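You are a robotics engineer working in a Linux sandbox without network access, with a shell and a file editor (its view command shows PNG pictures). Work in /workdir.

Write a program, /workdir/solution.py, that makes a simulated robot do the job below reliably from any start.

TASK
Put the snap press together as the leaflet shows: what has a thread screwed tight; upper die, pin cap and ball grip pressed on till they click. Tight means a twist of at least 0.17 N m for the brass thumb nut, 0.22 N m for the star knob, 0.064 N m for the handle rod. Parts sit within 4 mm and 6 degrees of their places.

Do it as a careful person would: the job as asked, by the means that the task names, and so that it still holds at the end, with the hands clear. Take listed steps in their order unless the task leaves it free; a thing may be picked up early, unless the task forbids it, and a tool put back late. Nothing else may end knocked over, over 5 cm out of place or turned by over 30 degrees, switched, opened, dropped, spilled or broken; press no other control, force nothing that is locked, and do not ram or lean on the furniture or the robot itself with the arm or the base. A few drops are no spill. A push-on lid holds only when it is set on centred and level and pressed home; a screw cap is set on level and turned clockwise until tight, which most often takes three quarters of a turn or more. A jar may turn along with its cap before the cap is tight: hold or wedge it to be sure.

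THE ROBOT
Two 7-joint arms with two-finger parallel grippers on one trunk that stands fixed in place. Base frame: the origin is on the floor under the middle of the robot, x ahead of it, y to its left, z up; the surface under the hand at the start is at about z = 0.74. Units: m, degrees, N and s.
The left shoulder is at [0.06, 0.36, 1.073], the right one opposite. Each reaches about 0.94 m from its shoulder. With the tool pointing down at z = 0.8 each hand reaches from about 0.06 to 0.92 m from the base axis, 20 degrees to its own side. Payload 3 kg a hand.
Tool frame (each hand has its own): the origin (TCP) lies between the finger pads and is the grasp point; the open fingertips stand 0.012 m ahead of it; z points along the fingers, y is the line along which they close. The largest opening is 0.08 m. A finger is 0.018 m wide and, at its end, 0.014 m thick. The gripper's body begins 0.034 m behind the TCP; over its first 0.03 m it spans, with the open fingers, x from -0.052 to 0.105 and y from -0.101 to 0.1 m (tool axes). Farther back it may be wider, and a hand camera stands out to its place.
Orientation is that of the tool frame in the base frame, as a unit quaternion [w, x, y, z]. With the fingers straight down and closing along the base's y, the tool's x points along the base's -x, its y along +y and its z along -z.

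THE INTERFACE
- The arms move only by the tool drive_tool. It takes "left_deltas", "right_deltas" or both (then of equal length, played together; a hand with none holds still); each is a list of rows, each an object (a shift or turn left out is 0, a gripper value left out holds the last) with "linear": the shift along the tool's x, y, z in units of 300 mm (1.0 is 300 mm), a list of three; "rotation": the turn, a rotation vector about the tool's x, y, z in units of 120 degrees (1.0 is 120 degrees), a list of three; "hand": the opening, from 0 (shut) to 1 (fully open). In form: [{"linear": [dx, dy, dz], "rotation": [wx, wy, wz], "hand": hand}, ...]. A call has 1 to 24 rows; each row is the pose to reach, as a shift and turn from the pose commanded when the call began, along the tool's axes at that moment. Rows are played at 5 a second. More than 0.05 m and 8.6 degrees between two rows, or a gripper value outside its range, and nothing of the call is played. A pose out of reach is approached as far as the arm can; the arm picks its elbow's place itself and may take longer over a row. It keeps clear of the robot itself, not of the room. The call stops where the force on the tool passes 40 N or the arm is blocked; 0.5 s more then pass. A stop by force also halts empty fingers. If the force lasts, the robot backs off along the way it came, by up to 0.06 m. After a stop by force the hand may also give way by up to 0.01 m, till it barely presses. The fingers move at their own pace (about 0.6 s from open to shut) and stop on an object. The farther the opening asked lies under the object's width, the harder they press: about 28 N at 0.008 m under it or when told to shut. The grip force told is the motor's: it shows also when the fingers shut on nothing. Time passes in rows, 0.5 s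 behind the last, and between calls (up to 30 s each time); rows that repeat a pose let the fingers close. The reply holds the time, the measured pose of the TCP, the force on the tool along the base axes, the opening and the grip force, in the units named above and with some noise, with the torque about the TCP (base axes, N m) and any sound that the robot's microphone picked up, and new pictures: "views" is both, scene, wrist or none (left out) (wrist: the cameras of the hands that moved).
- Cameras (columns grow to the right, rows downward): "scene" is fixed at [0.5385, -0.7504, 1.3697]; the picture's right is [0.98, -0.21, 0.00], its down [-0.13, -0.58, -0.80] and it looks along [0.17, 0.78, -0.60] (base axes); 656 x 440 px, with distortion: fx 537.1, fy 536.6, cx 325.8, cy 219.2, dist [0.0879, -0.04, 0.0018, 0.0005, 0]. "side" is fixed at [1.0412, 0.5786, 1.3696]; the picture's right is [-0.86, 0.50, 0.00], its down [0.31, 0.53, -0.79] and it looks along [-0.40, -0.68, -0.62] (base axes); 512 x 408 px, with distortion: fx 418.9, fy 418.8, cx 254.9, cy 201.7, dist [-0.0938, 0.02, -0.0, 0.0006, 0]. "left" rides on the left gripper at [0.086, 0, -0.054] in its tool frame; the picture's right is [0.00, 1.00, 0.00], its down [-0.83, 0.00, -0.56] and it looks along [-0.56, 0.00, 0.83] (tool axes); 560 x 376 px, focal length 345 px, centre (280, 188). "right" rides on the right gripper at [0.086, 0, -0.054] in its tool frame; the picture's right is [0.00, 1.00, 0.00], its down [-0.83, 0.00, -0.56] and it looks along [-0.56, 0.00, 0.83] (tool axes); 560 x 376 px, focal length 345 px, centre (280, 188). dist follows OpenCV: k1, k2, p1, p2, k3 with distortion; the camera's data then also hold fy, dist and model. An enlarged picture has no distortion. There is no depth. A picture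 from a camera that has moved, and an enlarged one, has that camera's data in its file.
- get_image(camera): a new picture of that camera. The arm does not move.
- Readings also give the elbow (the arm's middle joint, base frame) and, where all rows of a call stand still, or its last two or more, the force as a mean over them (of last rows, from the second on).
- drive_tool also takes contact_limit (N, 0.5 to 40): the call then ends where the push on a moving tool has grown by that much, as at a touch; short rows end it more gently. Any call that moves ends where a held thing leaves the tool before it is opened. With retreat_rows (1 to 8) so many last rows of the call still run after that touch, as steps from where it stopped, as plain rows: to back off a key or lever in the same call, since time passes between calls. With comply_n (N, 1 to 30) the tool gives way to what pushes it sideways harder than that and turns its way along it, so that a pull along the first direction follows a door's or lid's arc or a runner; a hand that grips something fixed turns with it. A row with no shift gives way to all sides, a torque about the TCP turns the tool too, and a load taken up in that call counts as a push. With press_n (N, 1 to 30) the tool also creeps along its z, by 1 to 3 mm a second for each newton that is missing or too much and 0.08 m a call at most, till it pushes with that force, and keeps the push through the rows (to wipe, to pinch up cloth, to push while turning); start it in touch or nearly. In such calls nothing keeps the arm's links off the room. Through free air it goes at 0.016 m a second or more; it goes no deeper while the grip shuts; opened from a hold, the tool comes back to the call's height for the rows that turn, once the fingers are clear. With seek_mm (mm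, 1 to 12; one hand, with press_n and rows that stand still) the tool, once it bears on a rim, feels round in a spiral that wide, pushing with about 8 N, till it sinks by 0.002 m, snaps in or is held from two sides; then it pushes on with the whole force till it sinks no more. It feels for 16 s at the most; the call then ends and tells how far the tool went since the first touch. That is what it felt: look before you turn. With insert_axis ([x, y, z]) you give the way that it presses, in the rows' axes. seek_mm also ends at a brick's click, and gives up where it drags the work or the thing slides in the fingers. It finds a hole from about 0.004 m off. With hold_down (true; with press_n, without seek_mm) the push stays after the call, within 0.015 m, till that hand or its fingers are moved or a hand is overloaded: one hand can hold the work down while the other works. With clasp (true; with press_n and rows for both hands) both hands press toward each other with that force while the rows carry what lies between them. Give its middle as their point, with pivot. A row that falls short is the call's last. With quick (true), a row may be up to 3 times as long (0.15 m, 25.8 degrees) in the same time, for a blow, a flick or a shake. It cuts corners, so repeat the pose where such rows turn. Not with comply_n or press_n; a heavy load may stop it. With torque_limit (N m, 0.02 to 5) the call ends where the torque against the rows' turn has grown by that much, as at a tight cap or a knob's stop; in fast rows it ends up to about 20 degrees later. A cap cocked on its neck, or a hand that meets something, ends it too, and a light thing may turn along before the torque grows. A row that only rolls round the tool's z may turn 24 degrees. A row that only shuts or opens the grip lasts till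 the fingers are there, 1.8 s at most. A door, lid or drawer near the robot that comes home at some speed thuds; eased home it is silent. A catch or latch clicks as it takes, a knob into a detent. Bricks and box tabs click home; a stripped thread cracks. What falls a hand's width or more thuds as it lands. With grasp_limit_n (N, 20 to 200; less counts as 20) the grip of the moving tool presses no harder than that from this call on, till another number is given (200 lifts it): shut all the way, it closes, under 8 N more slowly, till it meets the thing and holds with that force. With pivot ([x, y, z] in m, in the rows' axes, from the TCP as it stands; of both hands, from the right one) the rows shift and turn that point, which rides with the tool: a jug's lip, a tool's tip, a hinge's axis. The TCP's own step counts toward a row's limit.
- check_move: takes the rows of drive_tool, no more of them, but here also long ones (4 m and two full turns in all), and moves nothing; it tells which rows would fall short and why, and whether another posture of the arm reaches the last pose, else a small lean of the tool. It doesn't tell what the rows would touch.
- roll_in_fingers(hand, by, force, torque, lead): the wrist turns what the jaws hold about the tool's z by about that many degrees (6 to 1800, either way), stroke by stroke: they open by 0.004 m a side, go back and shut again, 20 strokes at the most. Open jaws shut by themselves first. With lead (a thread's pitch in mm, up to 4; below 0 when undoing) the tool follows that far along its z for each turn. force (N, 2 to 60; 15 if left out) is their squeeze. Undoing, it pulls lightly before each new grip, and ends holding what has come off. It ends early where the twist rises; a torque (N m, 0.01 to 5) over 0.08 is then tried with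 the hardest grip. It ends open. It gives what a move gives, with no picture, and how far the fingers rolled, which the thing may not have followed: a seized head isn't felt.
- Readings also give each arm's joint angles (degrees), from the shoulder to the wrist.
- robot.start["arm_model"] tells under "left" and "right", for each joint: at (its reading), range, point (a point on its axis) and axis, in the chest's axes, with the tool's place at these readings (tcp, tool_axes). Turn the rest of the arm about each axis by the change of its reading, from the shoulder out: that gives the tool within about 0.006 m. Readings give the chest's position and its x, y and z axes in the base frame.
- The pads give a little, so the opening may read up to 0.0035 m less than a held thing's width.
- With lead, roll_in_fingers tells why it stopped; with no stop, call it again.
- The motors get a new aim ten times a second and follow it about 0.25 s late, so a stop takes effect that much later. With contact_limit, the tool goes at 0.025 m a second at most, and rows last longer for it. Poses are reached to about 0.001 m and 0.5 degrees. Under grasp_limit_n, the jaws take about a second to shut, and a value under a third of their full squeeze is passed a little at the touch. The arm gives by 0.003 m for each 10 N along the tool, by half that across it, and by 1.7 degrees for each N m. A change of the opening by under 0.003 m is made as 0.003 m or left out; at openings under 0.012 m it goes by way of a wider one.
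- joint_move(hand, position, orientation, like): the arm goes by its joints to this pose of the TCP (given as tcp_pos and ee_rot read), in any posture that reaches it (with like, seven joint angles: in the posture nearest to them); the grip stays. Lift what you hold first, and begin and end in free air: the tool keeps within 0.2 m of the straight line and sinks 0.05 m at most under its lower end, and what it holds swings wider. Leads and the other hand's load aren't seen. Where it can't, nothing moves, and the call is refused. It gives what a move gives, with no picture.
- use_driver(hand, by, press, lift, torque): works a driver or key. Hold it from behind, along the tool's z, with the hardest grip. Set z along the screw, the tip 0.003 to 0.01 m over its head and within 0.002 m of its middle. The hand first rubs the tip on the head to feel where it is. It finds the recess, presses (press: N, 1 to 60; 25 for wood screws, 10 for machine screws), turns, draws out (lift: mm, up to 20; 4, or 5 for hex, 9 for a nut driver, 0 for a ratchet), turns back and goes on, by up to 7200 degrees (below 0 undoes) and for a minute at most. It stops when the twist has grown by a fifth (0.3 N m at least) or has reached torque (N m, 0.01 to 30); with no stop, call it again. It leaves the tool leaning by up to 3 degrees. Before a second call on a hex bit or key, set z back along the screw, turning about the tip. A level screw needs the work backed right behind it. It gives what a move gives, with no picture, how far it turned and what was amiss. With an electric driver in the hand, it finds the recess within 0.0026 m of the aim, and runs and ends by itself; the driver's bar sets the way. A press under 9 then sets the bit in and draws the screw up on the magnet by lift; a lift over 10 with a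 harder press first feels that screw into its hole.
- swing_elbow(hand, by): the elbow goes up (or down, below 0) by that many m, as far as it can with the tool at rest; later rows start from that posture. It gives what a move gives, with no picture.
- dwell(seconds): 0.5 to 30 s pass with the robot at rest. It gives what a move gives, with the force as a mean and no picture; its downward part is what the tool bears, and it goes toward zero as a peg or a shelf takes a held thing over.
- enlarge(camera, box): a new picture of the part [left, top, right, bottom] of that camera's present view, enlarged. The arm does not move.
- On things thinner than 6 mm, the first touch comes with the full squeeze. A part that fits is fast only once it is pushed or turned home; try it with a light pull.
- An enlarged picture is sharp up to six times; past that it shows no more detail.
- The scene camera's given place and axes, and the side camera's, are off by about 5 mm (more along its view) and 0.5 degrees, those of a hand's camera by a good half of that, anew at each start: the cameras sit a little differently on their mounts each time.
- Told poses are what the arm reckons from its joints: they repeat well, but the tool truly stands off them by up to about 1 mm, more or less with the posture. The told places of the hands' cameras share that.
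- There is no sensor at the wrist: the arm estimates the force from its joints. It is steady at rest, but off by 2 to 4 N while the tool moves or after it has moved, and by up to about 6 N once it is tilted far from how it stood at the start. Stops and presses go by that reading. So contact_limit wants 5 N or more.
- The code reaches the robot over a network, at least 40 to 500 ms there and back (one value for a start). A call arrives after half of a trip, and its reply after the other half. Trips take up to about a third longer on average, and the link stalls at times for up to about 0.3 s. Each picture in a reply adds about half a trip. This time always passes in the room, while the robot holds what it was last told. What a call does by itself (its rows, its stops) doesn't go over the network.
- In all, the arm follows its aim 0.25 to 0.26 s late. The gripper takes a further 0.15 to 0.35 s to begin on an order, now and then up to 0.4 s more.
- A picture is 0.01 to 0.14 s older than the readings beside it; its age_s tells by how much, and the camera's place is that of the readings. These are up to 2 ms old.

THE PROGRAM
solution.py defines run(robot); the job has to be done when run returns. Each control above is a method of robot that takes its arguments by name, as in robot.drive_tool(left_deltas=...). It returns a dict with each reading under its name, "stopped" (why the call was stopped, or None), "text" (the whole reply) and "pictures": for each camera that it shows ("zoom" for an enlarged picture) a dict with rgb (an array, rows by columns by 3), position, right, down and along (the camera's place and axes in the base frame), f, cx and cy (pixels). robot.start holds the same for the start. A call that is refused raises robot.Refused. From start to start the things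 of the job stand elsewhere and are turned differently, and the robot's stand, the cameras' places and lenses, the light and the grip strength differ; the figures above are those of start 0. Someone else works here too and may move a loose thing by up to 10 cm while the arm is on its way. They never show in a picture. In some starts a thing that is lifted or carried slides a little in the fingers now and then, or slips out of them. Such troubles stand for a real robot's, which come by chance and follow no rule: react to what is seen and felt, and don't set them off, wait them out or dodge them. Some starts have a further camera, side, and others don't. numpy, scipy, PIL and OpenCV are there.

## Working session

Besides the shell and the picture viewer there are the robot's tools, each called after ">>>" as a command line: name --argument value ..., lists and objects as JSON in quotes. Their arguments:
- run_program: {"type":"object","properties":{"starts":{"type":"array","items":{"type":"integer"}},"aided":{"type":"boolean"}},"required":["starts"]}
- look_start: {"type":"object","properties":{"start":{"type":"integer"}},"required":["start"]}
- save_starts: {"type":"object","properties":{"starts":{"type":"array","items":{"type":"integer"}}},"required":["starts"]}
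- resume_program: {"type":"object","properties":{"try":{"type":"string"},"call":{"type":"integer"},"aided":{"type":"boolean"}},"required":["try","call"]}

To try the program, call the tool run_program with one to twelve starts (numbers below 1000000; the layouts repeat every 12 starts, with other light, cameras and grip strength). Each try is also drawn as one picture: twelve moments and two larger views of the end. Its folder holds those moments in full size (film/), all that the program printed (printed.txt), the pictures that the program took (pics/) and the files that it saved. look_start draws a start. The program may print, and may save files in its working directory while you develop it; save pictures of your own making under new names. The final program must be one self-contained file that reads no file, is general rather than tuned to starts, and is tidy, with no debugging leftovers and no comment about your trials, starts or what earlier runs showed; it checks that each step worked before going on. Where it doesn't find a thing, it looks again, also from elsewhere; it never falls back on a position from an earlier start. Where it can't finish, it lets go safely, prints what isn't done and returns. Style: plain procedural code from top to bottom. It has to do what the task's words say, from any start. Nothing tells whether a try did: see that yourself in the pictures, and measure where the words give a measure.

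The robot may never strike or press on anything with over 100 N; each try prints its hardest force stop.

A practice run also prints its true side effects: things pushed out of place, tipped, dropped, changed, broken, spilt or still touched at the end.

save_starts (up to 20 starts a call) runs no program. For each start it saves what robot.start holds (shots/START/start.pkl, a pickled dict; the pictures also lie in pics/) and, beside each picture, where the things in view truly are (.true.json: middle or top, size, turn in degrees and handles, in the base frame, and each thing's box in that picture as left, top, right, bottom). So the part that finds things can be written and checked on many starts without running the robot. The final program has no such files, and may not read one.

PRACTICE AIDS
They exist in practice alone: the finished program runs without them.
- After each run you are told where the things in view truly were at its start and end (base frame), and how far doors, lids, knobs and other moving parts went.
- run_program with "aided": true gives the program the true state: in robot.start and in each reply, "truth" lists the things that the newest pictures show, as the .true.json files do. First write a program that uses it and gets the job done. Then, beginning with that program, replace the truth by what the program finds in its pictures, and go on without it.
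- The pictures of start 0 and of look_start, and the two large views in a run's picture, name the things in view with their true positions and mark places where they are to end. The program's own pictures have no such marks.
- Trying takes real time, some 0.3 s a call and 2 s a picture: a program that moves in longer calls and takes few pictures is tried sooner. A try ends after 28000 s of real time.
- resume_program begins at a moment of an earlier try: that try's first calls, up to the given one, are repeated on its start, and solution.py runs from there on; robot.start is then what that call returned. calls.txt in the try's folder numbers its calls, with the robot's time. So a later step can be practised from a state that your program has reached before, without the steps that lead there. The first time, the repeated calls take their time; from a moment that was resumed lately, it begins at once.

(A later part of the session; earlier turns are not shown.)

```bash
cd /workdir && ls && wc -l src/* dev/*.py dev/*.sh && ls runs
```

```text
__pycache__
data0
dev
pics
runs
shots
solution.py
src
start0
tab.py
  176 src/a_geom.py
  107 src/b_parts.py
  158 src/c_fit.py
  127 src/d_arm.py
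  137 src/e_find.py
  126 src/f_plan.py
  294 src/g_work.py
   44 dev/base0.py
   21 dev/det.py
   48 dev/fing.py
   61 dev/hooks.py
   24 dev/lay.py
   28 dev/lib.py
   72 dev/meas.py
   15 dev/mont.py
   16 dev/plan.py
   59 dev/pm.py
   24 dev/rect.py
   17 dev/show.py
   18 dev/stitch.py
    7 dev/build.sh
    3 dev/log.sh
 1582 total
002_start1
003_start0
004_start0
005_start0
006_start0
007_start0
008_start0
009_start0
010_start0
011_start0
012_start0
012_start13
012_start26
012_start39
012_start54
012_start69
013_start0
014_start0
015_start0
015_start13
016_start0
```

```bash
cd /workdir && cat src/a_geom.py src/b_parts.py src/c_fit.py
```

```text
"""Assembles the hand snap press in the order of its leaflet.

Lengths are in mm, angles in degrees, poses are 4 x 4 matrices in the robot's base frame.
Parts are found by fitting their drawn outlines to the pictures of the hand cameras.
"""
import functools
import itertools
from types import SimpleNamespace

import cv2
import numpy as np
from scipy.spatial import ConvexHull
from scipy.spatial.transform import Rotation

# ---------------------------------------------------------------- poses

X, Y, Z = np.eye(3)


def shift(x=0.0, y=0.0, z=0.0):
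    pose = np.eye(4)
    pose[:3, 3] = x, y, z
    return pose


def turn(x=0.0, y=0.0, z=0.0):
    pose = np.eye(4)
    pose[:3, :3] = cv2.Rodrigues(np.radians([x, y, z]))[0]
    return pose


def inv(pose):
    back = np.eye(4)
    back[:3, :3] = pose[:3, :3].T
    back[:3, 3] = -pose[:3, 3] @ pose[:3, :3]
    return back


def apply(pose, points):
    return np.asarray(points, float) @ pose[:3, :3].T + pose[:3, 3]


def rotvec(pose):
    return Rotation.from_matrix(pose[:3, :3]).as_rotvec(degrees=True)


def norm(vectors):
    return np.linalg.norm(vectors, axis=-1)


def unit(vectors):
    return vectors / np.maximum(norm(vectors), 1e-12)[..., None]


def wrap(angle, period=360):
    return (angle + period / 2) % period - period / 2


def ramp(values, none, full):
    return np.clip((values - none) / (full - none), 0, 1)


def yaw_of(pose):
    return np.degrees(np.arctan2(pose[1, 0], pose[0, 0]))


def angle_between(a, b):
    return np.degrees(np.arctan2(norm(np.cross(a, b)), np.dot(a, b)))


def placed(pose, position):
    """The same orientation at another position."""
    moved = pose.copy()
    moved[:3, 3] = position
    return moved


def swing(a, b):
    """The least turn that takes direction a to direction b."""
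    return turn(*(unit(np.cross(a, b)) * angle_between(a, b)))


def blend(a, b, share):
    return placed(a @ turn(*(rotvec(inv(a) @ b) * share)), a[:3, 3] + (b[:3, 3] - a[:3, 3]) * share)


# ---------------------------------------------------------------- shapes
# A shape is a union of convex pieces, plus rims (of holes) drawn on their faces.

def circle(radius, z, sides=40):
    angles = np.arange(sides) * 2 * np.pi / sides
    return np.c_[radius * np.cos(angles), radius * np.sin(angles), np.full(sides, float(z))]


def square(half, z):
    return np.array([[half, half, z], [-half, half, z], [-half, -half, z], [half, -half, z]], float)


def lathe(*profile, section=circle):
    """Corners of the convex piece with the given (radius, height) sections."""
    return np.vstack([section(radius, z) for radius, z in profile])


def box(xs, ys, zs):
    return np.array(list(itertools.product(xs, ys, zs)), float)


def rounded(xs, ys, radii, z, inset=0.0):
    """A rectangle with round corners; radii go anticlockwise from the +x +y corner."""
    corners = []
    for k, (x, y) in enumerate([(1, 1), (0, 1), (0, 0), (1, 0)]):
        arc = np.radians(np.linspace(90 * k, 90 * k + 90, 7))
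        middle = xs[x] + (1 - 2 * x) * radii[k], ys[y] + (1 - 2 * y) * radii[k], z
        corners.append(middle + (radii[k] - inset) * np.c_[np.cos(arc), np.sin(arc), 0 * arc])
    return np.vstack(corners)


def along_edges(starts, ends, spacing):
    """Points spread evenly along edges, and the edge that each lies on."""
    counts = np.maximum(1, np.round(norm(ends - starts) / spacing)).astype(int)
    edge = np.repeat(np.arange(len(starts)), counts)
    share = (np.arange(len(edge)) - np.repeat(np.cumsum(counts) - counts, counts) + 0.5) / counts[edge]
    return starts[edge] + (ends - starts)[edge] * share[:, None], edge, (norm(ends - starts) / counts)[edge]


def depth_outside(shape, points):
    """About how far each point (in the shape's frame) lies outside it; below 0 is inside."""
    return np.min([(points @ planes[:, :3].T + planes[:, 3]).max(-1) for planes in shape.planes], axis=0)


def make_shape(pieces, rims=(), spacing=1.0):
    """pieces: (tone, corners); rims: (closed line, normal of the face that it lies on)."""
    shape = SimpleNamespace(tones=[tone for tone, _ in pieces], corners=[c for _, c in pieces], planes=[])
    edges = []
    for corners in shape.corners:
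        hull = ConvexHull(corners)
        shape.planes.append(hull.equations[np.unique(hull.equations.round(4), axis=0, return_index=True)[1]])
        normals = hull.equations[:, :3]
        for k in range(3):
            other = hull.neighbors[:, k]
            real = (other > np.arange(len(other))) & ((normals * normals[other]).sum(1) < 0.99999)
            ends = [corners[hull.simplices[real, (k + i) % 3]] for i in (1, 2)]
            edges.append(np.stack(ends + [normals[real], normals[other[real]]], 1))
    solid_edges = sum(len(e) for e in edges)
    for line, normal in rims:
        edges.append(np.stack([line, np.roll(line, 1, 0), 0 * line + normal, 0 * line + normal], 1))
    starts, ends, side_a, side_b = np.vstack(edges).transpose(1, 0, 2)
    points, edge, length = along_edges(starts, ends, spacing)
    tangent, side_a, side_b = unit(ends - starts)[edge], side_a[edge], side_b[edge]
    rim = edge >= solid_edges
    sharp = rim | ((side_a * side_b).sum(1) < np.cos(np.radians(33)))
    around = [np.cos(a) * side_a + np.sin(a) * np.cross(tangent, side_a) for a in np.radians(np.arange(15, 360, 30))]
    filled = sum(depth_outside(shape, points + 0.1 * way) < 0 for way in around)
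    keep = rim | ((filled < 12) & ~(sharp & (filled == 6)))     # neither buried nor a flush seam
    shape.points, shape.tangent, shape.length = points[keep], tangent[keep], length[keep]
    shape.side_a, shape.side_b, shape.sharp = side_a[keep], side_b[keep], sharp[keep]
    every = np.vstack(shape.corners)
    shape.low, shape.high = every.min(0), every.max(0)
    shape.middle = (shape.low + shape.high) / 2
    shape.radius = norm(every - shape.middle).max()
    shape.feelers = shape.points[np.unique((shape.points / 2.5).round(), axis=0, return_index=True)[1]]
    return shape


def gap(these, those, limit):
    """About the least distance between two lists of (shape, pose) bodies, up to a limit."""
    for a, b in itertools.product(these, those):
        if norm(apply(a[1], a[0].middle) - apply(b[1], b[0].middle)) < a[0].radius + b[0].radius + limit:
            for (shape, pose), (other, other_pose) in (a, b), (b, a):
                points = apply(inv(pose) @ other_pose, other.feelers)
                points = points[((points > shape.low - limit) & (points < shape.high + limit)).all(1)]
                if len(points):
                    limit = max(0.0, min(limit, depth_outside(shape, points).min()))
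        if limit == 0:
            break
    return limit


# ---------------------------------------------------------------- the kit
# Each part's frame: origin in the middle of its foot, z up as it is laid out, x toward the press's back.

SIDEWAYS = turn(x=90)
RAM_X, COLUMN_X, STUD_X, STUD_Y = -45.0, 50.0, -13.0, 52.0      # on the base
HEAD_X, PIVOT_X, PIVOT_Z = 3.0, -9.1, 82.2                      # the head on the base; the pivot in the head
LEVER_HOLE_X, LEVER_STUD_X = 22.0, -10.0


def peg(radius, bottom, top, low_chamfer=0.0, chamfer=0.0):
    profile = [(radius - low_chamfer, bottom), (radius, bottom + low_chamfer),
               (radius, top - chamfer), (radius - chamfer, top)]
    return lathe(*dict.fromkeys(profile))


def cross_holes(x, half_width, z, radius):
    return [(apply(shift(x, s * half_width, z) @ SIDEWAYS, circle(radius, 0)), s * Y) for s in (-1, 1)]


def make_base():
    fillet = [(3, 0)] + [(16.5 + 3.3 * np.sin(a), 3.3 - 3.3 * np.cos(a)) for a in np.radians([0, 22, 45, 68, 90])]
    plate = np.vstack([rounded((-85, 85), (-85, 85), [14] * 4, z, inset) for z, inset in fillet])
    return make_shape(
        [("green", plate), ("green", peg(17.8, 19.8, 30.8) + RAM_X * X),
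         ("green", lathe((24, 19.8), (18, 62.6), section=square) + COLUMN_X * X),
         ("steel", lathe((10, 62.6), (10, 131.8), (8, 133.9), section=square) + COLUMN_X * X),
         ("steel", peg(3.85, 133.9, 155.7, chamfer=1) + COLUMN_X * X)]
        + [("steel", peg(2.85, 19.8, 41.6, chamfer=0.8) + (STUD_X, y, 0)) for y in (-STUD_Y, STUD_Y)],
        [(circle(9.8, 30.8) + RAM_X * X, Z), (box((-79.6, -68.4), (-35.1, 35.1), (19.8,))[[0, 1, 3, 2]], Z)], 2)


def make_head():
    nose, across = (RAM_X - HEAD_X) * X, (-17.95, 17.95)
    neck = np.vstack([box((-22.9,), across, (0, 34.8)), box((-38,), (-12, 12), (0, 34.8))])
    pieces = [box((-22.9, 65), across, (0, 34.8)), neck, peg(17.9, 0, 34.8) + nose, peg(15.65, 34.8, 37.7) + nose,
              box((-22.9, 3.8), across, (34.8, 69.5)), box((3.8, 7.8), (-17.7, 17.7), (34.8, 87.6)),
              box((-22.9, 3.8), (8.7, 17.95), (69.5, 94.7)), box((-22.9, 3.8), (-17.95, -8.7), (69.5, 94.7))]
    rims = [(circle(13.3, 37.7) + nose, Z), (square(10.15, 34.8) + (COLUMN_X - HEAD_X) * X, Z)]
    return make_shape([("green", p) for p in pieces], rims + cross_holes(PIVOT_X, 17.95, PIVOT_Z, 4.25), 1.2)


def make_lever():
    body = np.vstack([apply(SIDEWAYS, rounded((-33.95, 33.95), (0, 24), [6, 8, 5, 5], y)) for y in (-8, 8)])
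    return make_shape([("black", body), ("steel", peg(3.95, 24, 36, chamfer=1) + LEVER_STUD_X * X)],
                      cross_holes(LEVER_HOLE_X, 8, 12, 4.25))


def make_knob():
    arc = np.radians(np.arange(-30, 31, 7.5))
    edge = np.vstack([[0, 0], (16 + 1.05 * np.cos(6 * arc))[:, None] * np.c_[np.cos(arc), np.sin(arc)]])
    lobe = np.vstack([np.c_[edge, np.full(len(edge), z)] for z in (9.2, 20.5)])
    return make_shape([("black", peg(9, 0, 9.2))] + [("black", apply(turn(z=a), lobe)) for a in range(0, 360, 60)],
                      [(circle(4.3, 20.5), Z)])


def make_spring():
    return make_shape([("steel", lathe((10.4, 0), (11.1, 0.3), (11.4, 1), (11.4, 23), (11.1, 23.7), (10.4, 24)))])


def turned(tone, *pieces, bore=None):
    return make_shape([(tone, p) for p in pieces], [(circle(bore, pieces[-1][:, 2].max()), Z)] if bore else [], 0.7)


SHAPES = {
    "base": make_base(), "head": make_head(), "lever": make_lever(), "knob": make_knob(), "spring": make_spring(),
    "leaflet": make_shape([("paper", np.vstack([box((0, 6), (-210, 210), (0,)), box((145,), (-210, 210), (266,))]))],
                          spacing=4),
    "rack": make_shape([("wood", box((-22, 22), (-95, 95), (0, 25.8)))], spacing=2),
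    "fence": make_shape([("steel", box((-10.9, 10.9), (-69.9, 69.9), (0, 9.9)))],
                        [(circle(3.45, 9.9) + y * Y, Z) for y in (-STUD_Y, STUD_Y)]),
    "spacer": make_shape([("black", lathe((14, 0), (14, 35), section=square))], [(square(11.45, 35), Z)]),
    "holder": turned("steel", peg(9.5, 0, 10.3, low_chamfer=0.9), peg(15, 10.3, 21.4, chamfer=0.45), bore=5.35),
    "nut": turned("brass", peg(7.6, 0, 5.5), peg(12.37, 5.5, 14.2, chamfer=0.4), bore=3.75),
    "collar": turned("steel", peg(16.5, 0, 7.8, chamfer=0.45), bore=5.35),
    "cap": turned("black", peg(8, 0, 14, chamfer=0.5)),
    "ram": turned("steel", peg(12.5, 0, 9.9, low_chamfer=0.9), peg(7.97, 9.9, 79.9, chamfer=1.2), bore=4.7),
    "ball": turned("red", lathe(*[(16 * np.cos(a), 13.3 + 16 * np.sin(a)) for a in np.radians(range(-56, 89, 8))])),
    "lower die": turned("black", peg(4, 0, 9, low_chamfer=0.8), peg(8.5, 9, 21, chamfer=0.5)),
    "upper die": turned("brass", peg(3.5, 0, 10, low_chamfer=0.8), peg(6.5, 10, 24, chamfer=2),
                        lathe((2, 24), (1.1, 26))),
    "pin": turned("steel", peg(4, 0, 46, low_chamfer=1.5), peg(8, 46, 56, chamfer=1)),
    "rod": turned("steel", peg(7, 0, 64.8, chamfer=0.5), peg(4, 64.8, 77, chamfer=1)),
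}
SHAPES["first nut"] = SHAPES["second nut"] = SHAPES.pop("nut")
PERIODS = {"leaflet": 360, "base": 360, "rack": 360, "head": 360, "fence": 180, "lever": 360, "spacer": 90, "knob": 60}
RACKED = {"lower die": shift(0, 70, 17), "upper die": shift(0, 25, 16), "pin": shift(0, -20, 4), "rod": shift(0, -70, 4)}

# The hand in its tool frame; the finger is the +y one, shut.
FINGERTIP, PAD_MIDDLE = 12.0, 3.3
PAD = apply(SIDEWAYS, rounded((-8.52, 8.52), (-5.33, FINGERTIP), [3.9, 3.9, 0, 0], 0))
FINGER = make_shape(
    [("black", np.vstack([PAD, PAD + 9.38 * Y])), ("steel", np.vstack([PAD + 9.53 * Y, PAD + 14.34 * Y])),
     ("steel", np.vstack([box((-8.52, 8.52), (8.14, 14.34), (-5.33,)), box((-10.3, 10.3), (17.4, 28.5), (-23,))])),
     ("steel", box((-10.5, 10.5), (12.5, 28.5), (-34, -23)))], spacing=0.5)
HAND = make_shape(
    [("steel", np.vstack([box((-20, 20), (-102, 102), (-34, -100)), circle(32, -108, 12)])),
     ("black", box((-52, -20), (-22, 22), (-86, -42))),
     ("black", apply(shift(95, 0, -65) @ turn(y=-34), box((-14, 14), (-17, 17), (-13, 13)))),
     ("black", np.vstack([box((28,), (-8, 8), (-103, -90)), box((85,), (-8, 8), (-78, -64))])),
     ("steel", box((-25, 25), (-100, 100), (-150, -100))),
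     ("steel", np.vstack([circle(48, z, 12) for z in (-108, -270)]))], spacing=4)


def fingers(tool, width):
    return [(FINGER, tool @ turn(z=a) @ shift(y=width / 2)) for a in (0, 180)]


# ---------------------------------------------------------------- outlines in pictures

def camera_pose(view):
    return view.told @ MOUNT[view.hand]


def project(view, points, camera=None):
    local = apply(inv(camera_pose(view) if camera is None else camera), points)
    return local[..., :2] / np.maximum(local[..., 2:], 1.0) * view.f + view.centre


def in_frame(view, pixels, margin=3):
    height, width = view.image.shape[:2]
    return ((pixels >= margin) & (pixels <= (width - 1 - margin, height - 1 - margin))).all(-1)


def sample(image, pixels):
    """Image values at an (n, m, 2) array of pixel positions."""
    return cv2.remap(image, pixels.astype(np.float32), None, cv2.INTER_LINEAR)


def hidden(points, eye, bodies):
    """Which points cannot be seen from the eye because one of the (shape, pose) bodies is in the way."""
    covered = np.zeros(len(points), bool)
    for shape, pose in bodies:
        local, source = apply(inv(pose), points), apply(inv(pose), eye)
        way = unit(source - local)
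        for corners, planes in zip(shape.corners, shape.planes):
            middle = corners.mean(0)
            near = np.flatnonzero(~covered & (norm(np.cross(middle - local, way)) < norm(corners - middle).max()))
            height = local[near] @ planes[:, :3].T + planes[:, 3] + 0.05
            rate = way[near] @ planes[:, :3].T + 1e-9
            reach = -height / rate
            enter = np.where(rate < 0, reach, 0).max(1, initial=0)
            leave = np.where(rate > 0, reach, np.inf).min(1)
            covered[near] = (enter < leave) & (enter < norm(source - local[near]))
    return covered


def outline(view, shape, pose, others=(), most=400):
    """The shape's visible edge points (in its frame), their pixels and the edges' normals in the picture."""
    eye = camera_pose(view)[:3, 3]
    sight = unit(apply(inv(pose), eye) - shape.points)
    face_a, face_b = (sight * shape.side_a).sum(1), (sight * shape.side_b).sum(1)
    shown = np.flatnonzero((face_a * face_b < 0) | (shape.sharp & (np.minimum(face_a, face_b) > 0.08)))
    points = apply(pose, shape.points[shown])
    pixels = project(view, points)
    run = project(view, points + 0.1 * shape.tangent[shown] @ pose[:3, :3].T) - pixels
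    drawn = np.cumsum(norm(run) * 10 * shape.length[shown] * in_frame(view, pixels))
    pick = np.flatnonzero(np.diff(np.floor(drawn / max(1.5, drawn[-1] / most)), prepend=0))
    pick = pick[~hidden(points[pick], eye, [(shape, pose), *others, *view.blockers])]
    return shape.points[shown[pick]], pixels[pick], unit(run[pick]) @ [[0, 1], [-1, 0]]


def prepare(view, rgb):
    """Gives the view its colour gradients and a field that tells how clearly an edge runs in which direction."""
    view.image = rgb.astype(np.float32)
    grey = view.image.mean(2, keepdims=True)
    smooth = cv2.GaussianBlur(grey + 1.5 * (view.image - grey), (0, 0), 0.9)
    level = cv2.GaussianBlur(grey, (0, 0), 8)[..., None] + 30
    view.dx, view.dy = (cv2.Sobel(smooth, cv2.CV_32F, i, 1 - i, scale=0.125) / level for i in (1, 0))
    xx, xy, yy = ((a * b).sum(2) for a, b in ((view.dx, view.dx), (view.dx, view.dy), (view.dy, view.dy)))
    view.grain = max(0.003, float(np.sqrt(np.percentile(xx + yy, 40))))
    view.field = np.dstack([xx - yy, 2 * xy]) / (xx + yy + (3.5 * view.grain) ** 2)[..., None]


def doubled(normals):
    return np.stack([normals[..., 0] ** 2 - normals[..., 1] ** 2, 2 * normals[..., 0] * normals[..., 1]], -1)


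def edges_across(view, pixels, normals, reach):
    """Offsets and strengths of the picture's edges along each normal; the strength is 0 where there is none."""
    steps = np.arange(-reach - 1, reach + 2)
    line = pixels[:, None] + steps[:, None] * normals[:, None]
    side = (normals @ [[0, 1], [-1, 0]])[:, None]
    dx, dy = (sum(sample(g, line + k * side) for k in (-2, 0, 2)) / 3 for g in (view.dx, view.dy))
    nx, ny = normals[:, None, None, 0], normals[:, None, None, 1]
    across, along = norm(dx * nx + dy * ny), norm(dy * nx - dx * ny)[:, 1:-1]
    before, here, after = across[:, :-2], across[:, 1:-1], across[:, 2:]
    peak = (here > before) & (here >= after) & (here > 1.6 * view.grain) & (here > 2 * along)
    offsets = steps[1:-1] + np.where(peak, 0.5 * (before - after) / np.minimum(before - 2 * here + after, -1e-9), 0)
    return offsets, peak * here / (here + 5 * view.grain)


def fit(sights, pose, spread, axes=np.eye(3), pivot=None):
    """Fits a rigid group of shapes to pictures; gives its pose and the share of its outline that was seen.

    sights: (view, frame that the pose is given in, [(shape, pose in the group)], other bodies in the base frame).
    spread: how far the pose may be off, as three shifts along and three turns about the axes through the pivot.
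    """
    spread = np.maximum(spread, 1e-3)
    shape, local = sights[0][2][0]
    centre = shift(*(apply(pose @ local, shape.middle) if pivot is None else pivot))
    centre[:3, :3] = axes

    def changed(change):
        return centre @ shift(*change[:3]) @ turn(*change[3:]) @ inv(centre) @ pose

    def outlines(change, most):
        """For each view: outline pixels, their normals, how they move with the change, and pixels per mm."""
        found, now = [], changed(change)
        for view, frame, members, others in sights:
            bodies = [(shape, frame @ now @ local) for shape, local in members]
            seen = [outline(view, *body, bodies[:k] + bodies[k + 1:] + others, most) for k, body in enumerate(bodies)]
            points = np.vstack([apply(local, s[0]) for (_, local), s in zip(members, seen)])
            if len(points) >= 10:
                pixels, normals = (np.vstack([s[k] for s in seen]) for k in (1, 2))
                moves = [project(view, apply(frame @ changed(change + d), points)) - pixels for d in np.eye(6) * 0.01]
                scale = view.f / norm(apply(frame @ now, points.mean(0)) - view.told[:3, 3])
                found.append((view, pixels, normals, np.stack(moves) / 0.01, scale))
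        return found

    def search(found):
        """The likeliest changes, by drawing ever closer round the best ones."""
        draw = np.random.default_rng(0)
        blur = max(norm(np.einsum("knd,nd,k->nk", m, n, spread)).mean() for _, _, n, m, _ in found) / 7
        best, width = np.zeros((1, 6)), 1.2
        while True:
            tries = best[draw.integers(len(best), size=1500)] + draw.normal(size=(1500, 6)) * spread * width
            tries = np.vstack([best, tries])
            score = 0
            for view, pixels, normals, moves, _ in found:
                field = cv2.GaussianBlur(view.field, (0, 0), max(blur, 0.7))
                there = pixels.astype(np.float32) + np.tensordot(tries.astype(np.float32), moves.astype(np.float32), 1)
                score = score + np.tensordot(sample(field, there), doubled(normals).astype(np.float32), 2)
            order = np.argsort(-score * np.exp(-0.008 * ((tries / spread) ** 2).sum(1)))
            best = tries[order[:40]]
            if blur < 1.5:
                return best[0]
            blur, width = blur * 0.45, width * 0.4

    def refine(change, tolerance):
        edges = []
        for view, pixels, normals, moves, scale in outlines(change, 400):
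            edges.append((np.einsum("knd,nd->nk", moves, normals), max(1.0, 0.15 * scale),
                          *edges_across(view, pixels, normals, int(3 * tolerance * max(1.0, 0.15 * scale)) + 1)))
        step, shares = np.zeros(6), [[0.0]]
        for _ in range(8 if edges else 0):
            matrix, vector, shares = np.diag(spread ** -2.0), -change / spread ** 2, []
            for rates, fuzz, offsets, strength in edges:
                closeness = np.exp(-0.5 * ((offsets - (rates @ step)[:, None]) / (tolerance * fuzz)) ** 2)
                total = (strength * closeness).sum(1)
                weight = total / (total + 0.1) / (tolerance * fuzz) ** 2 / 4
                matrix = matrix + rates.T @ (rates * weight[:, None])
                vector = vector + rates.T @ (weight * (strength * closeness * offsets).sum(1) / (total + 1e-9))
                shares.append(((strength > 0) * closeness).max(1))
            step = np.linalg.solve(matrix, vector)
        return change + step, np.concatenate(shares).mean()

    found = outlines(np.zeros(6), 150)
    if not found:
        return pose, 0.0
    change = search(found)
    for tolerance in (2.0, 1.2, 0.8):
        change, seen = refine(change, tolerance)
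    return changed(change), seen
```

```bash
cd /workdir && cat src/d_arm.py src/e_find.py
```

```text
# ---------------------------------------------------------------- moving the arms

HANDS = ("left", "right")
SIDE = {"left": 1, "right": -1}
OTHER = {"left": "right", "right": "left"}
DOWN = turn(y=180)
CAMERA = shift(86.2, 0, -54.35) @ turn(y=-34.2) @ turn(z=90)    # where it is told to be on the tool
MOUNT = {}      # hand -> the camera's true pose in its told one
ARMS = {}       # hand -> readings, and the commanded pose as aim
JOB = SimpleNamespace()


class Trouble(Exception):
    """A step did not work."""


def read(reply):
    for hand, arm in ARMS.items():
        if hand + "_tcp_pos" in reply:
            arm.pose = shift(*(1000 * np.array(reply[hand + "_tcp_pos"]) + arm.bias))
            arm.pose[:3, :3] = Rotation.from_quat(np.roll(reply[hand + "_ee_rot"], -1)).as_matrix()
            arm.width = 1000 * reply[hand + "_gripper_width"]
            arm.force, arm.torque = np.array(reply[hand + "_force"]), np.array(reply[hand + "_wrist_torque"])
    return reply


def told_pose(picture):
    pose = shift(*(1000 * np.asarray(picture["position"])))
    pose[:3, :3] = Rotation.from_matrix(np.c_[picture["right"], picture["down"], picture["along"]]).as_matrix()
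    return pose


def wake(robot):
    JOB.robot, JOB.table, JOB.in_rack = robot, 740.0, list(RACKED)
    for hand in HANDS:
        picture = robot.start["pictures"][hand]
        tool = told_pose(picture) @ inv(CAMERA)
        shoulder = np.add(robot.start["chest position"], robot.start["arm_model"][hand]["point"][0])
        ARMS[hand] = SimpleNamespace(bias=tool[:3, 3] - 1000 * np.array(robot.start[hand + "_tcp_pos"]),
                                     aim=tool, shoulder=1000 * shoulder, holds=None, grip=None,
                                     f=picture["f"], size=np.array(picture["rgb"].shape[1::-1]))
        MOUNT[hand] = np.eye(4)
    read(robot.start)


def as_rows(hand, path):
    rows, turned = [], np.zeros(3)
    for step in inv(ARMS[hand].aim) @ path:
        either = np.array([rotvec(step), rotvec(step) - 360 * unit(rotvec(step))])
        turned = either[norm(either - turned).argmin()]
        rows.append({"linear": (step[:3, 3] / 300).tolist(), "rotation": (turned / 120).tolist()})
    return rows


def play(poses, openings=None, **options):
    """One call of drive_tool: poses maps a hand to its rows' poses, openings (one a row) go to the first hand."""
    rows = {hand + "_deltas": as_rows(hand, path) for hand, path in poses.items()}
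    for row, opening in zip(next(iter(rows.values())), openings or []):
        row["hand"] = float(np.clip(opening / 80, 0, 1))
    reply = read(JOB.robot.drive_tool(**rows, **options))
    for hand, path in poses.items():
        gave_way = reply["stopped"] or {"press_n", "comply_n"} & set(options) or "commanded pose" in reply["text"]
        ARMS[hand].aim = ARMS[hand].pose if gave_way else path[-1]
    return reply


def rows_along(start, waypoints, pace):
    """Poses through the waypoints, at most pace apart, that start and end softly and keep to sharp corners."""
    corners = [start, *waypoints]
    shifts = np.diff([pose[:3, 3] for pose in corners], axis=0)
    turns = np.array([norm(rotvec(inv(a) @ b)) for a, b in zip(corners, corners[1:])])
    clock = np.r_[0, np.cumsum(np.maximum(norm(shifts) / pace, turns / 8.3) + 1e-6)]
    moving = np.flatnonzero(norm(shifts) > 0.01)
    stops = [0, *(clock[k] for j, k in zip(moving, moving[1:]) if angle_between(shifts[j], shifts[k]) > 35), clock[-1]]
    poses = []
    for begin, end in zip(stops, stops[1:]):
        soft = int(end - begin > 0.6 and pace > 8)
        weights = np.cumsum([0.5] * soft + [1] * max(1 - soft, int(np.ceil(end - begin - 0.9 * soft))) + [0.4] * soft)
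        for moment in begin + (end - begin) * weights / weights[-1]:
            k = min(np.searchsorted(clock, moment), len(clock) - 1)
            poses.append(blend(corners[k - 1], corners[k], ramp(moment, clock[k - 1], clock[k])))
    return poses


def move_both(routes, opening=None, pace=45.0, rest=0, **options):
    """Moves hands along their routes together, then rests for some rows; stops at the first stop."""
    paths = {hand: rows_along(ARMS[hand].aim, route, pace) for hand, route in routes.items()}
    count = max(map(len, paths.values())) + rest
    for first in range(0, count, 24):
        rows = range(first, min(first + 24, count))
        reply = play({hand: [path[min(k, len(path) - 1)] for k in rows] for hand, path in paths.items()},
                     None if opening is None else [opening] * len(rows), **options)
        if reply["stopped"]:
            break
    return reply


def move(hand, *route, **options):
    return move_both({hand: route}, **options)


def blank_view(hand):
    """The geometry of the hand camera's whole picture."""
    return SimpleNamespace(hand=hand, told=ARMS[hand].pose @ CAMERA, f=ARMS[hand].f, centre=ARMS[hand].size / 2)


def view_of(hand, picture):
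    told, other = told_pose(picture), ARMS[OTHER[hand]]
    view = SimpleNamespace(hand=hand, told=told, tool=told @ inv(CAMERA), width=ARMS[hand].width, f=picture["f"],
                           centre=np.array([picture["cx"], picture["cy"]]) - 0.5)
    view.blockers = fingers(view.tool, view.width) + fingers(other.pose, other.width) + [(HAND, other.pose)]
    prepare(view, picture["rgb"])
    return view


def photograph(hand, points=None):
    """A new view from the hand's camera, enlarged round the given points."""
    if points is None:
        return view_of(hand, JOB.robot.get_image(camera=hand)["pictures"][hand])
    size = ARMS[hand].size
    pixels = np.clip(project(blank_view(hand), points), 0, size)
    half = size / 2 * np.clip((np.ptp(pixels, axis=0) / size).max(), 1 / 6, 1)
    middle = np.clip((pixels.min(0) + pixels.max(0)) / 2, half, size - half)
    frame = np.round(np.r_[middle - half, middle + half]).astype(int).tolist()
    return view_of(hand, JOB.robot.enlarge(camera=hand, box=frame)["pictures"]["zoom"])


# ---------------------------------------------------------------- finding things

POSES = {}          # name -> where the thing was last seen or put
FITTED = ["base"]   # what belongs to the press by now
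LARGE = ("leaflet", "base", "rack", "head", "fence")


def bodies(*but):
    """Every known thing but the named ones, as (shape, pose)."""
    held = {arm.holds: arm.pose @ arm.grip for arm in ARMS.values() if arm.holds}
    return [(SHAPES[name], pose) for name, pose in {**POSES, **held}.items() if name not in but]


def calibrate(hand, views):
    """Finds how the camera sits on its mount from where its own fingers show."""
    sights = [(SimpleNamespace(**{**vars(view), "blockers": []}), view.tool, fingers(np.eye(4), view.width), [])
              for view in views if view.hand == hand]
    MOUNT[hand] = np.eye(4)
    fits = [fit(sights, shift(*(depth * CAMERA[:3, 2])), [2.5, 2.5, 2.5, 0.25, 0.08, 0.25], pivot=(0, 0, 0))
            for depth in (-12, -6, 0, 6, 12)]
    error, seen = max(fits, key=lambda found: found[1])
    if seen < 0.5:
        raise Trouble(f"the {hand} camera does not show its fingers")
    MOUNT[hand] = inv(CAMERA) @ inv(error) @ CAMERA


def match_cameras(views):
    """Turns each camera a little about its fingers, until both see the large things in the same places."""
    names = [name for name in LARGE[1:] if name in POSES]
    for hand in HANDS:
        sights = [(view, view.tool, [(SHAPES[name], inv(view.tool) @ POSES[name]) for name in names], [])
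                  for view in views if view.hand == hand]
        error, _ = fit(sights, np.eye(4), [0.02, 0.02, 0.02, 0.3, 0.3, 0.03], pivot=(0, 0, 0))
        MOUNT[hand] = inv(CAMERA) @ inv(placed(error, 0)) @ CAMERA @ MOUNT[hand]


def tone_maps(view):
    """How well each pixel suits each material, judged against the table's colour."""
    colour = np.log(cv2.GaussianBlur(view.image, (0, 0), 1) + 8)
    warm = colour[..., 0] - colour[..., 2]
    colour -= np.median(colour[warm > np.percentile(warm, 40)], axis=0)
    light, red, blue = colour.mean(2), colour[..., 0] - colour[..., 1], colour[..., 2] - colour[..., 1]
    grey, glare = ramp(np.minimum(-red, blue), 0.04, 0.12), ramp(light, 0.4, 0.65)
    maps = {"green": ramp(-red - np.abs(blue), 0.12, 0.28) * (1 - glare), "red": ramp(red, 0.25, 0.5),
            "wood": ramp(-blue, 0.02, 0.1), "paper": grey * ramp(light, -0.2, 0.2),
            "table": ramp(np.maximum(abs(red), abs(blue)), 0.16, 0.09)}
    maps["brass"] = np.maximum(ramp(-blue, 0.12, 0.4), 0.6 * glare)
    plain = (1 - maps["green"]) * (1 - maps["red"]) * ramp(blue, -0.35, -0.15)
    edgy = ramp(cv2.GaussianBlur(norm(view.field), (0, 0), 3), 0.15, 0.5)
    maps["steel"] = plain * np.maximum(grey, 0.7 * edgy) * ramp(light, -1.2, -0.7)
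    maps["black"] = plain * np.maximum(ramp(-light, 0.45, 0.9), grey * ramp(light, 1.2, -0.5))
    return maps


def uncovered(view, covering):
    """1 where the picture shows none of the bodies."""
    mask = np.ones(view.image.shape[:2], np.float32)
    for shape, pose in covering:
        for corners in shape.corners:
            points = apply(pose, corners)
            if apply(inv(view.told), points)[:, 2].min() > 20:
                cv2.fillConvexPoly(mask, cv2.convexHull(project(view, points).round().astype(np.int32)), 0)
    return cv2.erode(mask, np.ones((5, 5)))


@functools.cache
def probes(name):
    """Points inside a thing, and points on the table round it."""
    shape = SHAPES[name]
    cloud = np.random.default_rng(0).uniform(shape.low - (16, 16, 0), shape.high + (16, 16, 0), (20000, 3))
    depth, count = depth_outside(shape, cloud), int(30 + shape.radius / 2)
    return cloud[depth < 0][:count], cloud[(depth > 8) & (depth < 16) & (cloud[:, 2] < 10)][:30]


def tone_share(tone, spots, views):
    """For each row of points, the share that has this tone, of those that are in sight."""
    layers = (np.dstack([view.tones[tone] * view.free, view.free]).astype(np.float32) for view in views)
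    suits, count = sum(sample(layer, project(view, spots)).mean(1) for view, layer in zip(views, layers)).T
    return suits / (count + 0.25)


def tone_score(name, turned_pose, positions, views):
    """How well the thing's colour fills its outline, with the table round it, at each of the positions."""
    inside, around = (positions[:, None] + apply(turned_pose, points) for points in probes(name))
    return tone_share(SHAPES[name].tones[0], inside, views) * (0.3 + 0.7 * tone_share("table", around, views))


def members_of(name):
    """The thing's shape, and for the rack those of the parts that still stand in it."""
    standing = [(SHAPES[part], RACKED[part]) for part in JOB.in_rack if name == "rack"]
    return [(SHAPES[name], np.eye(4))] + standing


def candidates(name, views):
    """The likeliest poses of a thing on the table, each with its merit."""
    shape = SHAPES[name]
    ends = (0, 180) if name in ("rack", "lever") else (0,)      # these look much the same either way round
    period = PERIODS.get(name, 1) / len(ends)
    step = np.clip(shape.radius / 6, 4, 16)
    grid = np.mgrid[450:1100:step, -650:650:step, JOB.table:JOB.table + 1].reshape(3, -1).T
    core = (grid + (0, 0, min(shape.corners[0][:, 2].mean(), 20)))[:, None]
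    hint = np.concatenate([tone_share(shape.tones[0], part, views) for part in np.array_split(core, 4)])
    grid = grid[np.argsort(-hint)[:np.clip((hint > 0.2).sum(), 1, 2500)]]
    yaws = np.arange(0, period, 15.0) if name != "leaflet" else np.arange(-42.0, 43, 6)
    scores = np.array([tone_score(name, turn(z=yaw), grid, views) for yaw in yaws])
    sights = [(view, np.eye(4), members_of(name), bodies(name)) for view in views]
    found, floor = [], max(0.12, 0.4 * scores.max())
    while len(found) < len(ends) * (4 if name in LARGE else 6) and scores.max() > floor:
        k, spot = np.unravel_index(scores.argmax(), scores.shape)
        alike = (abs(wrap(yaws - yaws[k], period)) < 50)[:, None]
        scores[alike & (norm(grid - grid[spot]) < max(15, 0.4 * shape.radius))] = 0
        rough, _ = fit(sights, shift(*grid[spot]) @ turn(z=yaws[k]), [step, step, 1, 0, 0, 9 * (period > 1)])
        for end in ends:
            pose, seen = fit(sights, rough @ turn(z=end), [step / 2, step / 2, 1.5, 0, 0, 3 * (period > 1)])
            tone = tone_score(name, placed(pose, 0), pose[None, :3, 3], views)[0]
            found.append((seen * np.sqrt(tone), name, placed(pose, [*pose[:2, 3], JOB.table])))
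    return found


def detect(names, views):
    """Finds the named things, large and clear ones first; where several claim a spot, the best fit gets it."""
    for view in views:
        view.tones = tone_maps(view)
    for batch, least in [([name], 0.25) for name in LARGE] + [(names, 0.45), (names, 0.38), (names, 0.3)]:
        for view in views:
            view.free = uncovered(view, view.blockers + bodies())
        claims = [claim for name in batch if name in names and name not in {*POSES, *JOB.in_rack}
                  for claim in candidates(name, views)]
        for merit, name, pose in sorted(claims, key=lambda claim: -claim[0]):
            core = apply(pose, SHAPES[name].corners[0].mean(0))
            taken = any(depth_outside(shape, apply(inv(other), core)) < 6 for shape, other in bodies())
            note("claim", name, round(merit, 2), pose[:2, 3], round(yaw_of(pose)), taken)
            if name not in POSES and merit > least and not taken:
                POSES[name] = pose
                POSES.update({part: pose @ RACKED[part] for part in JOB.in_rack if name == "rack"})
```

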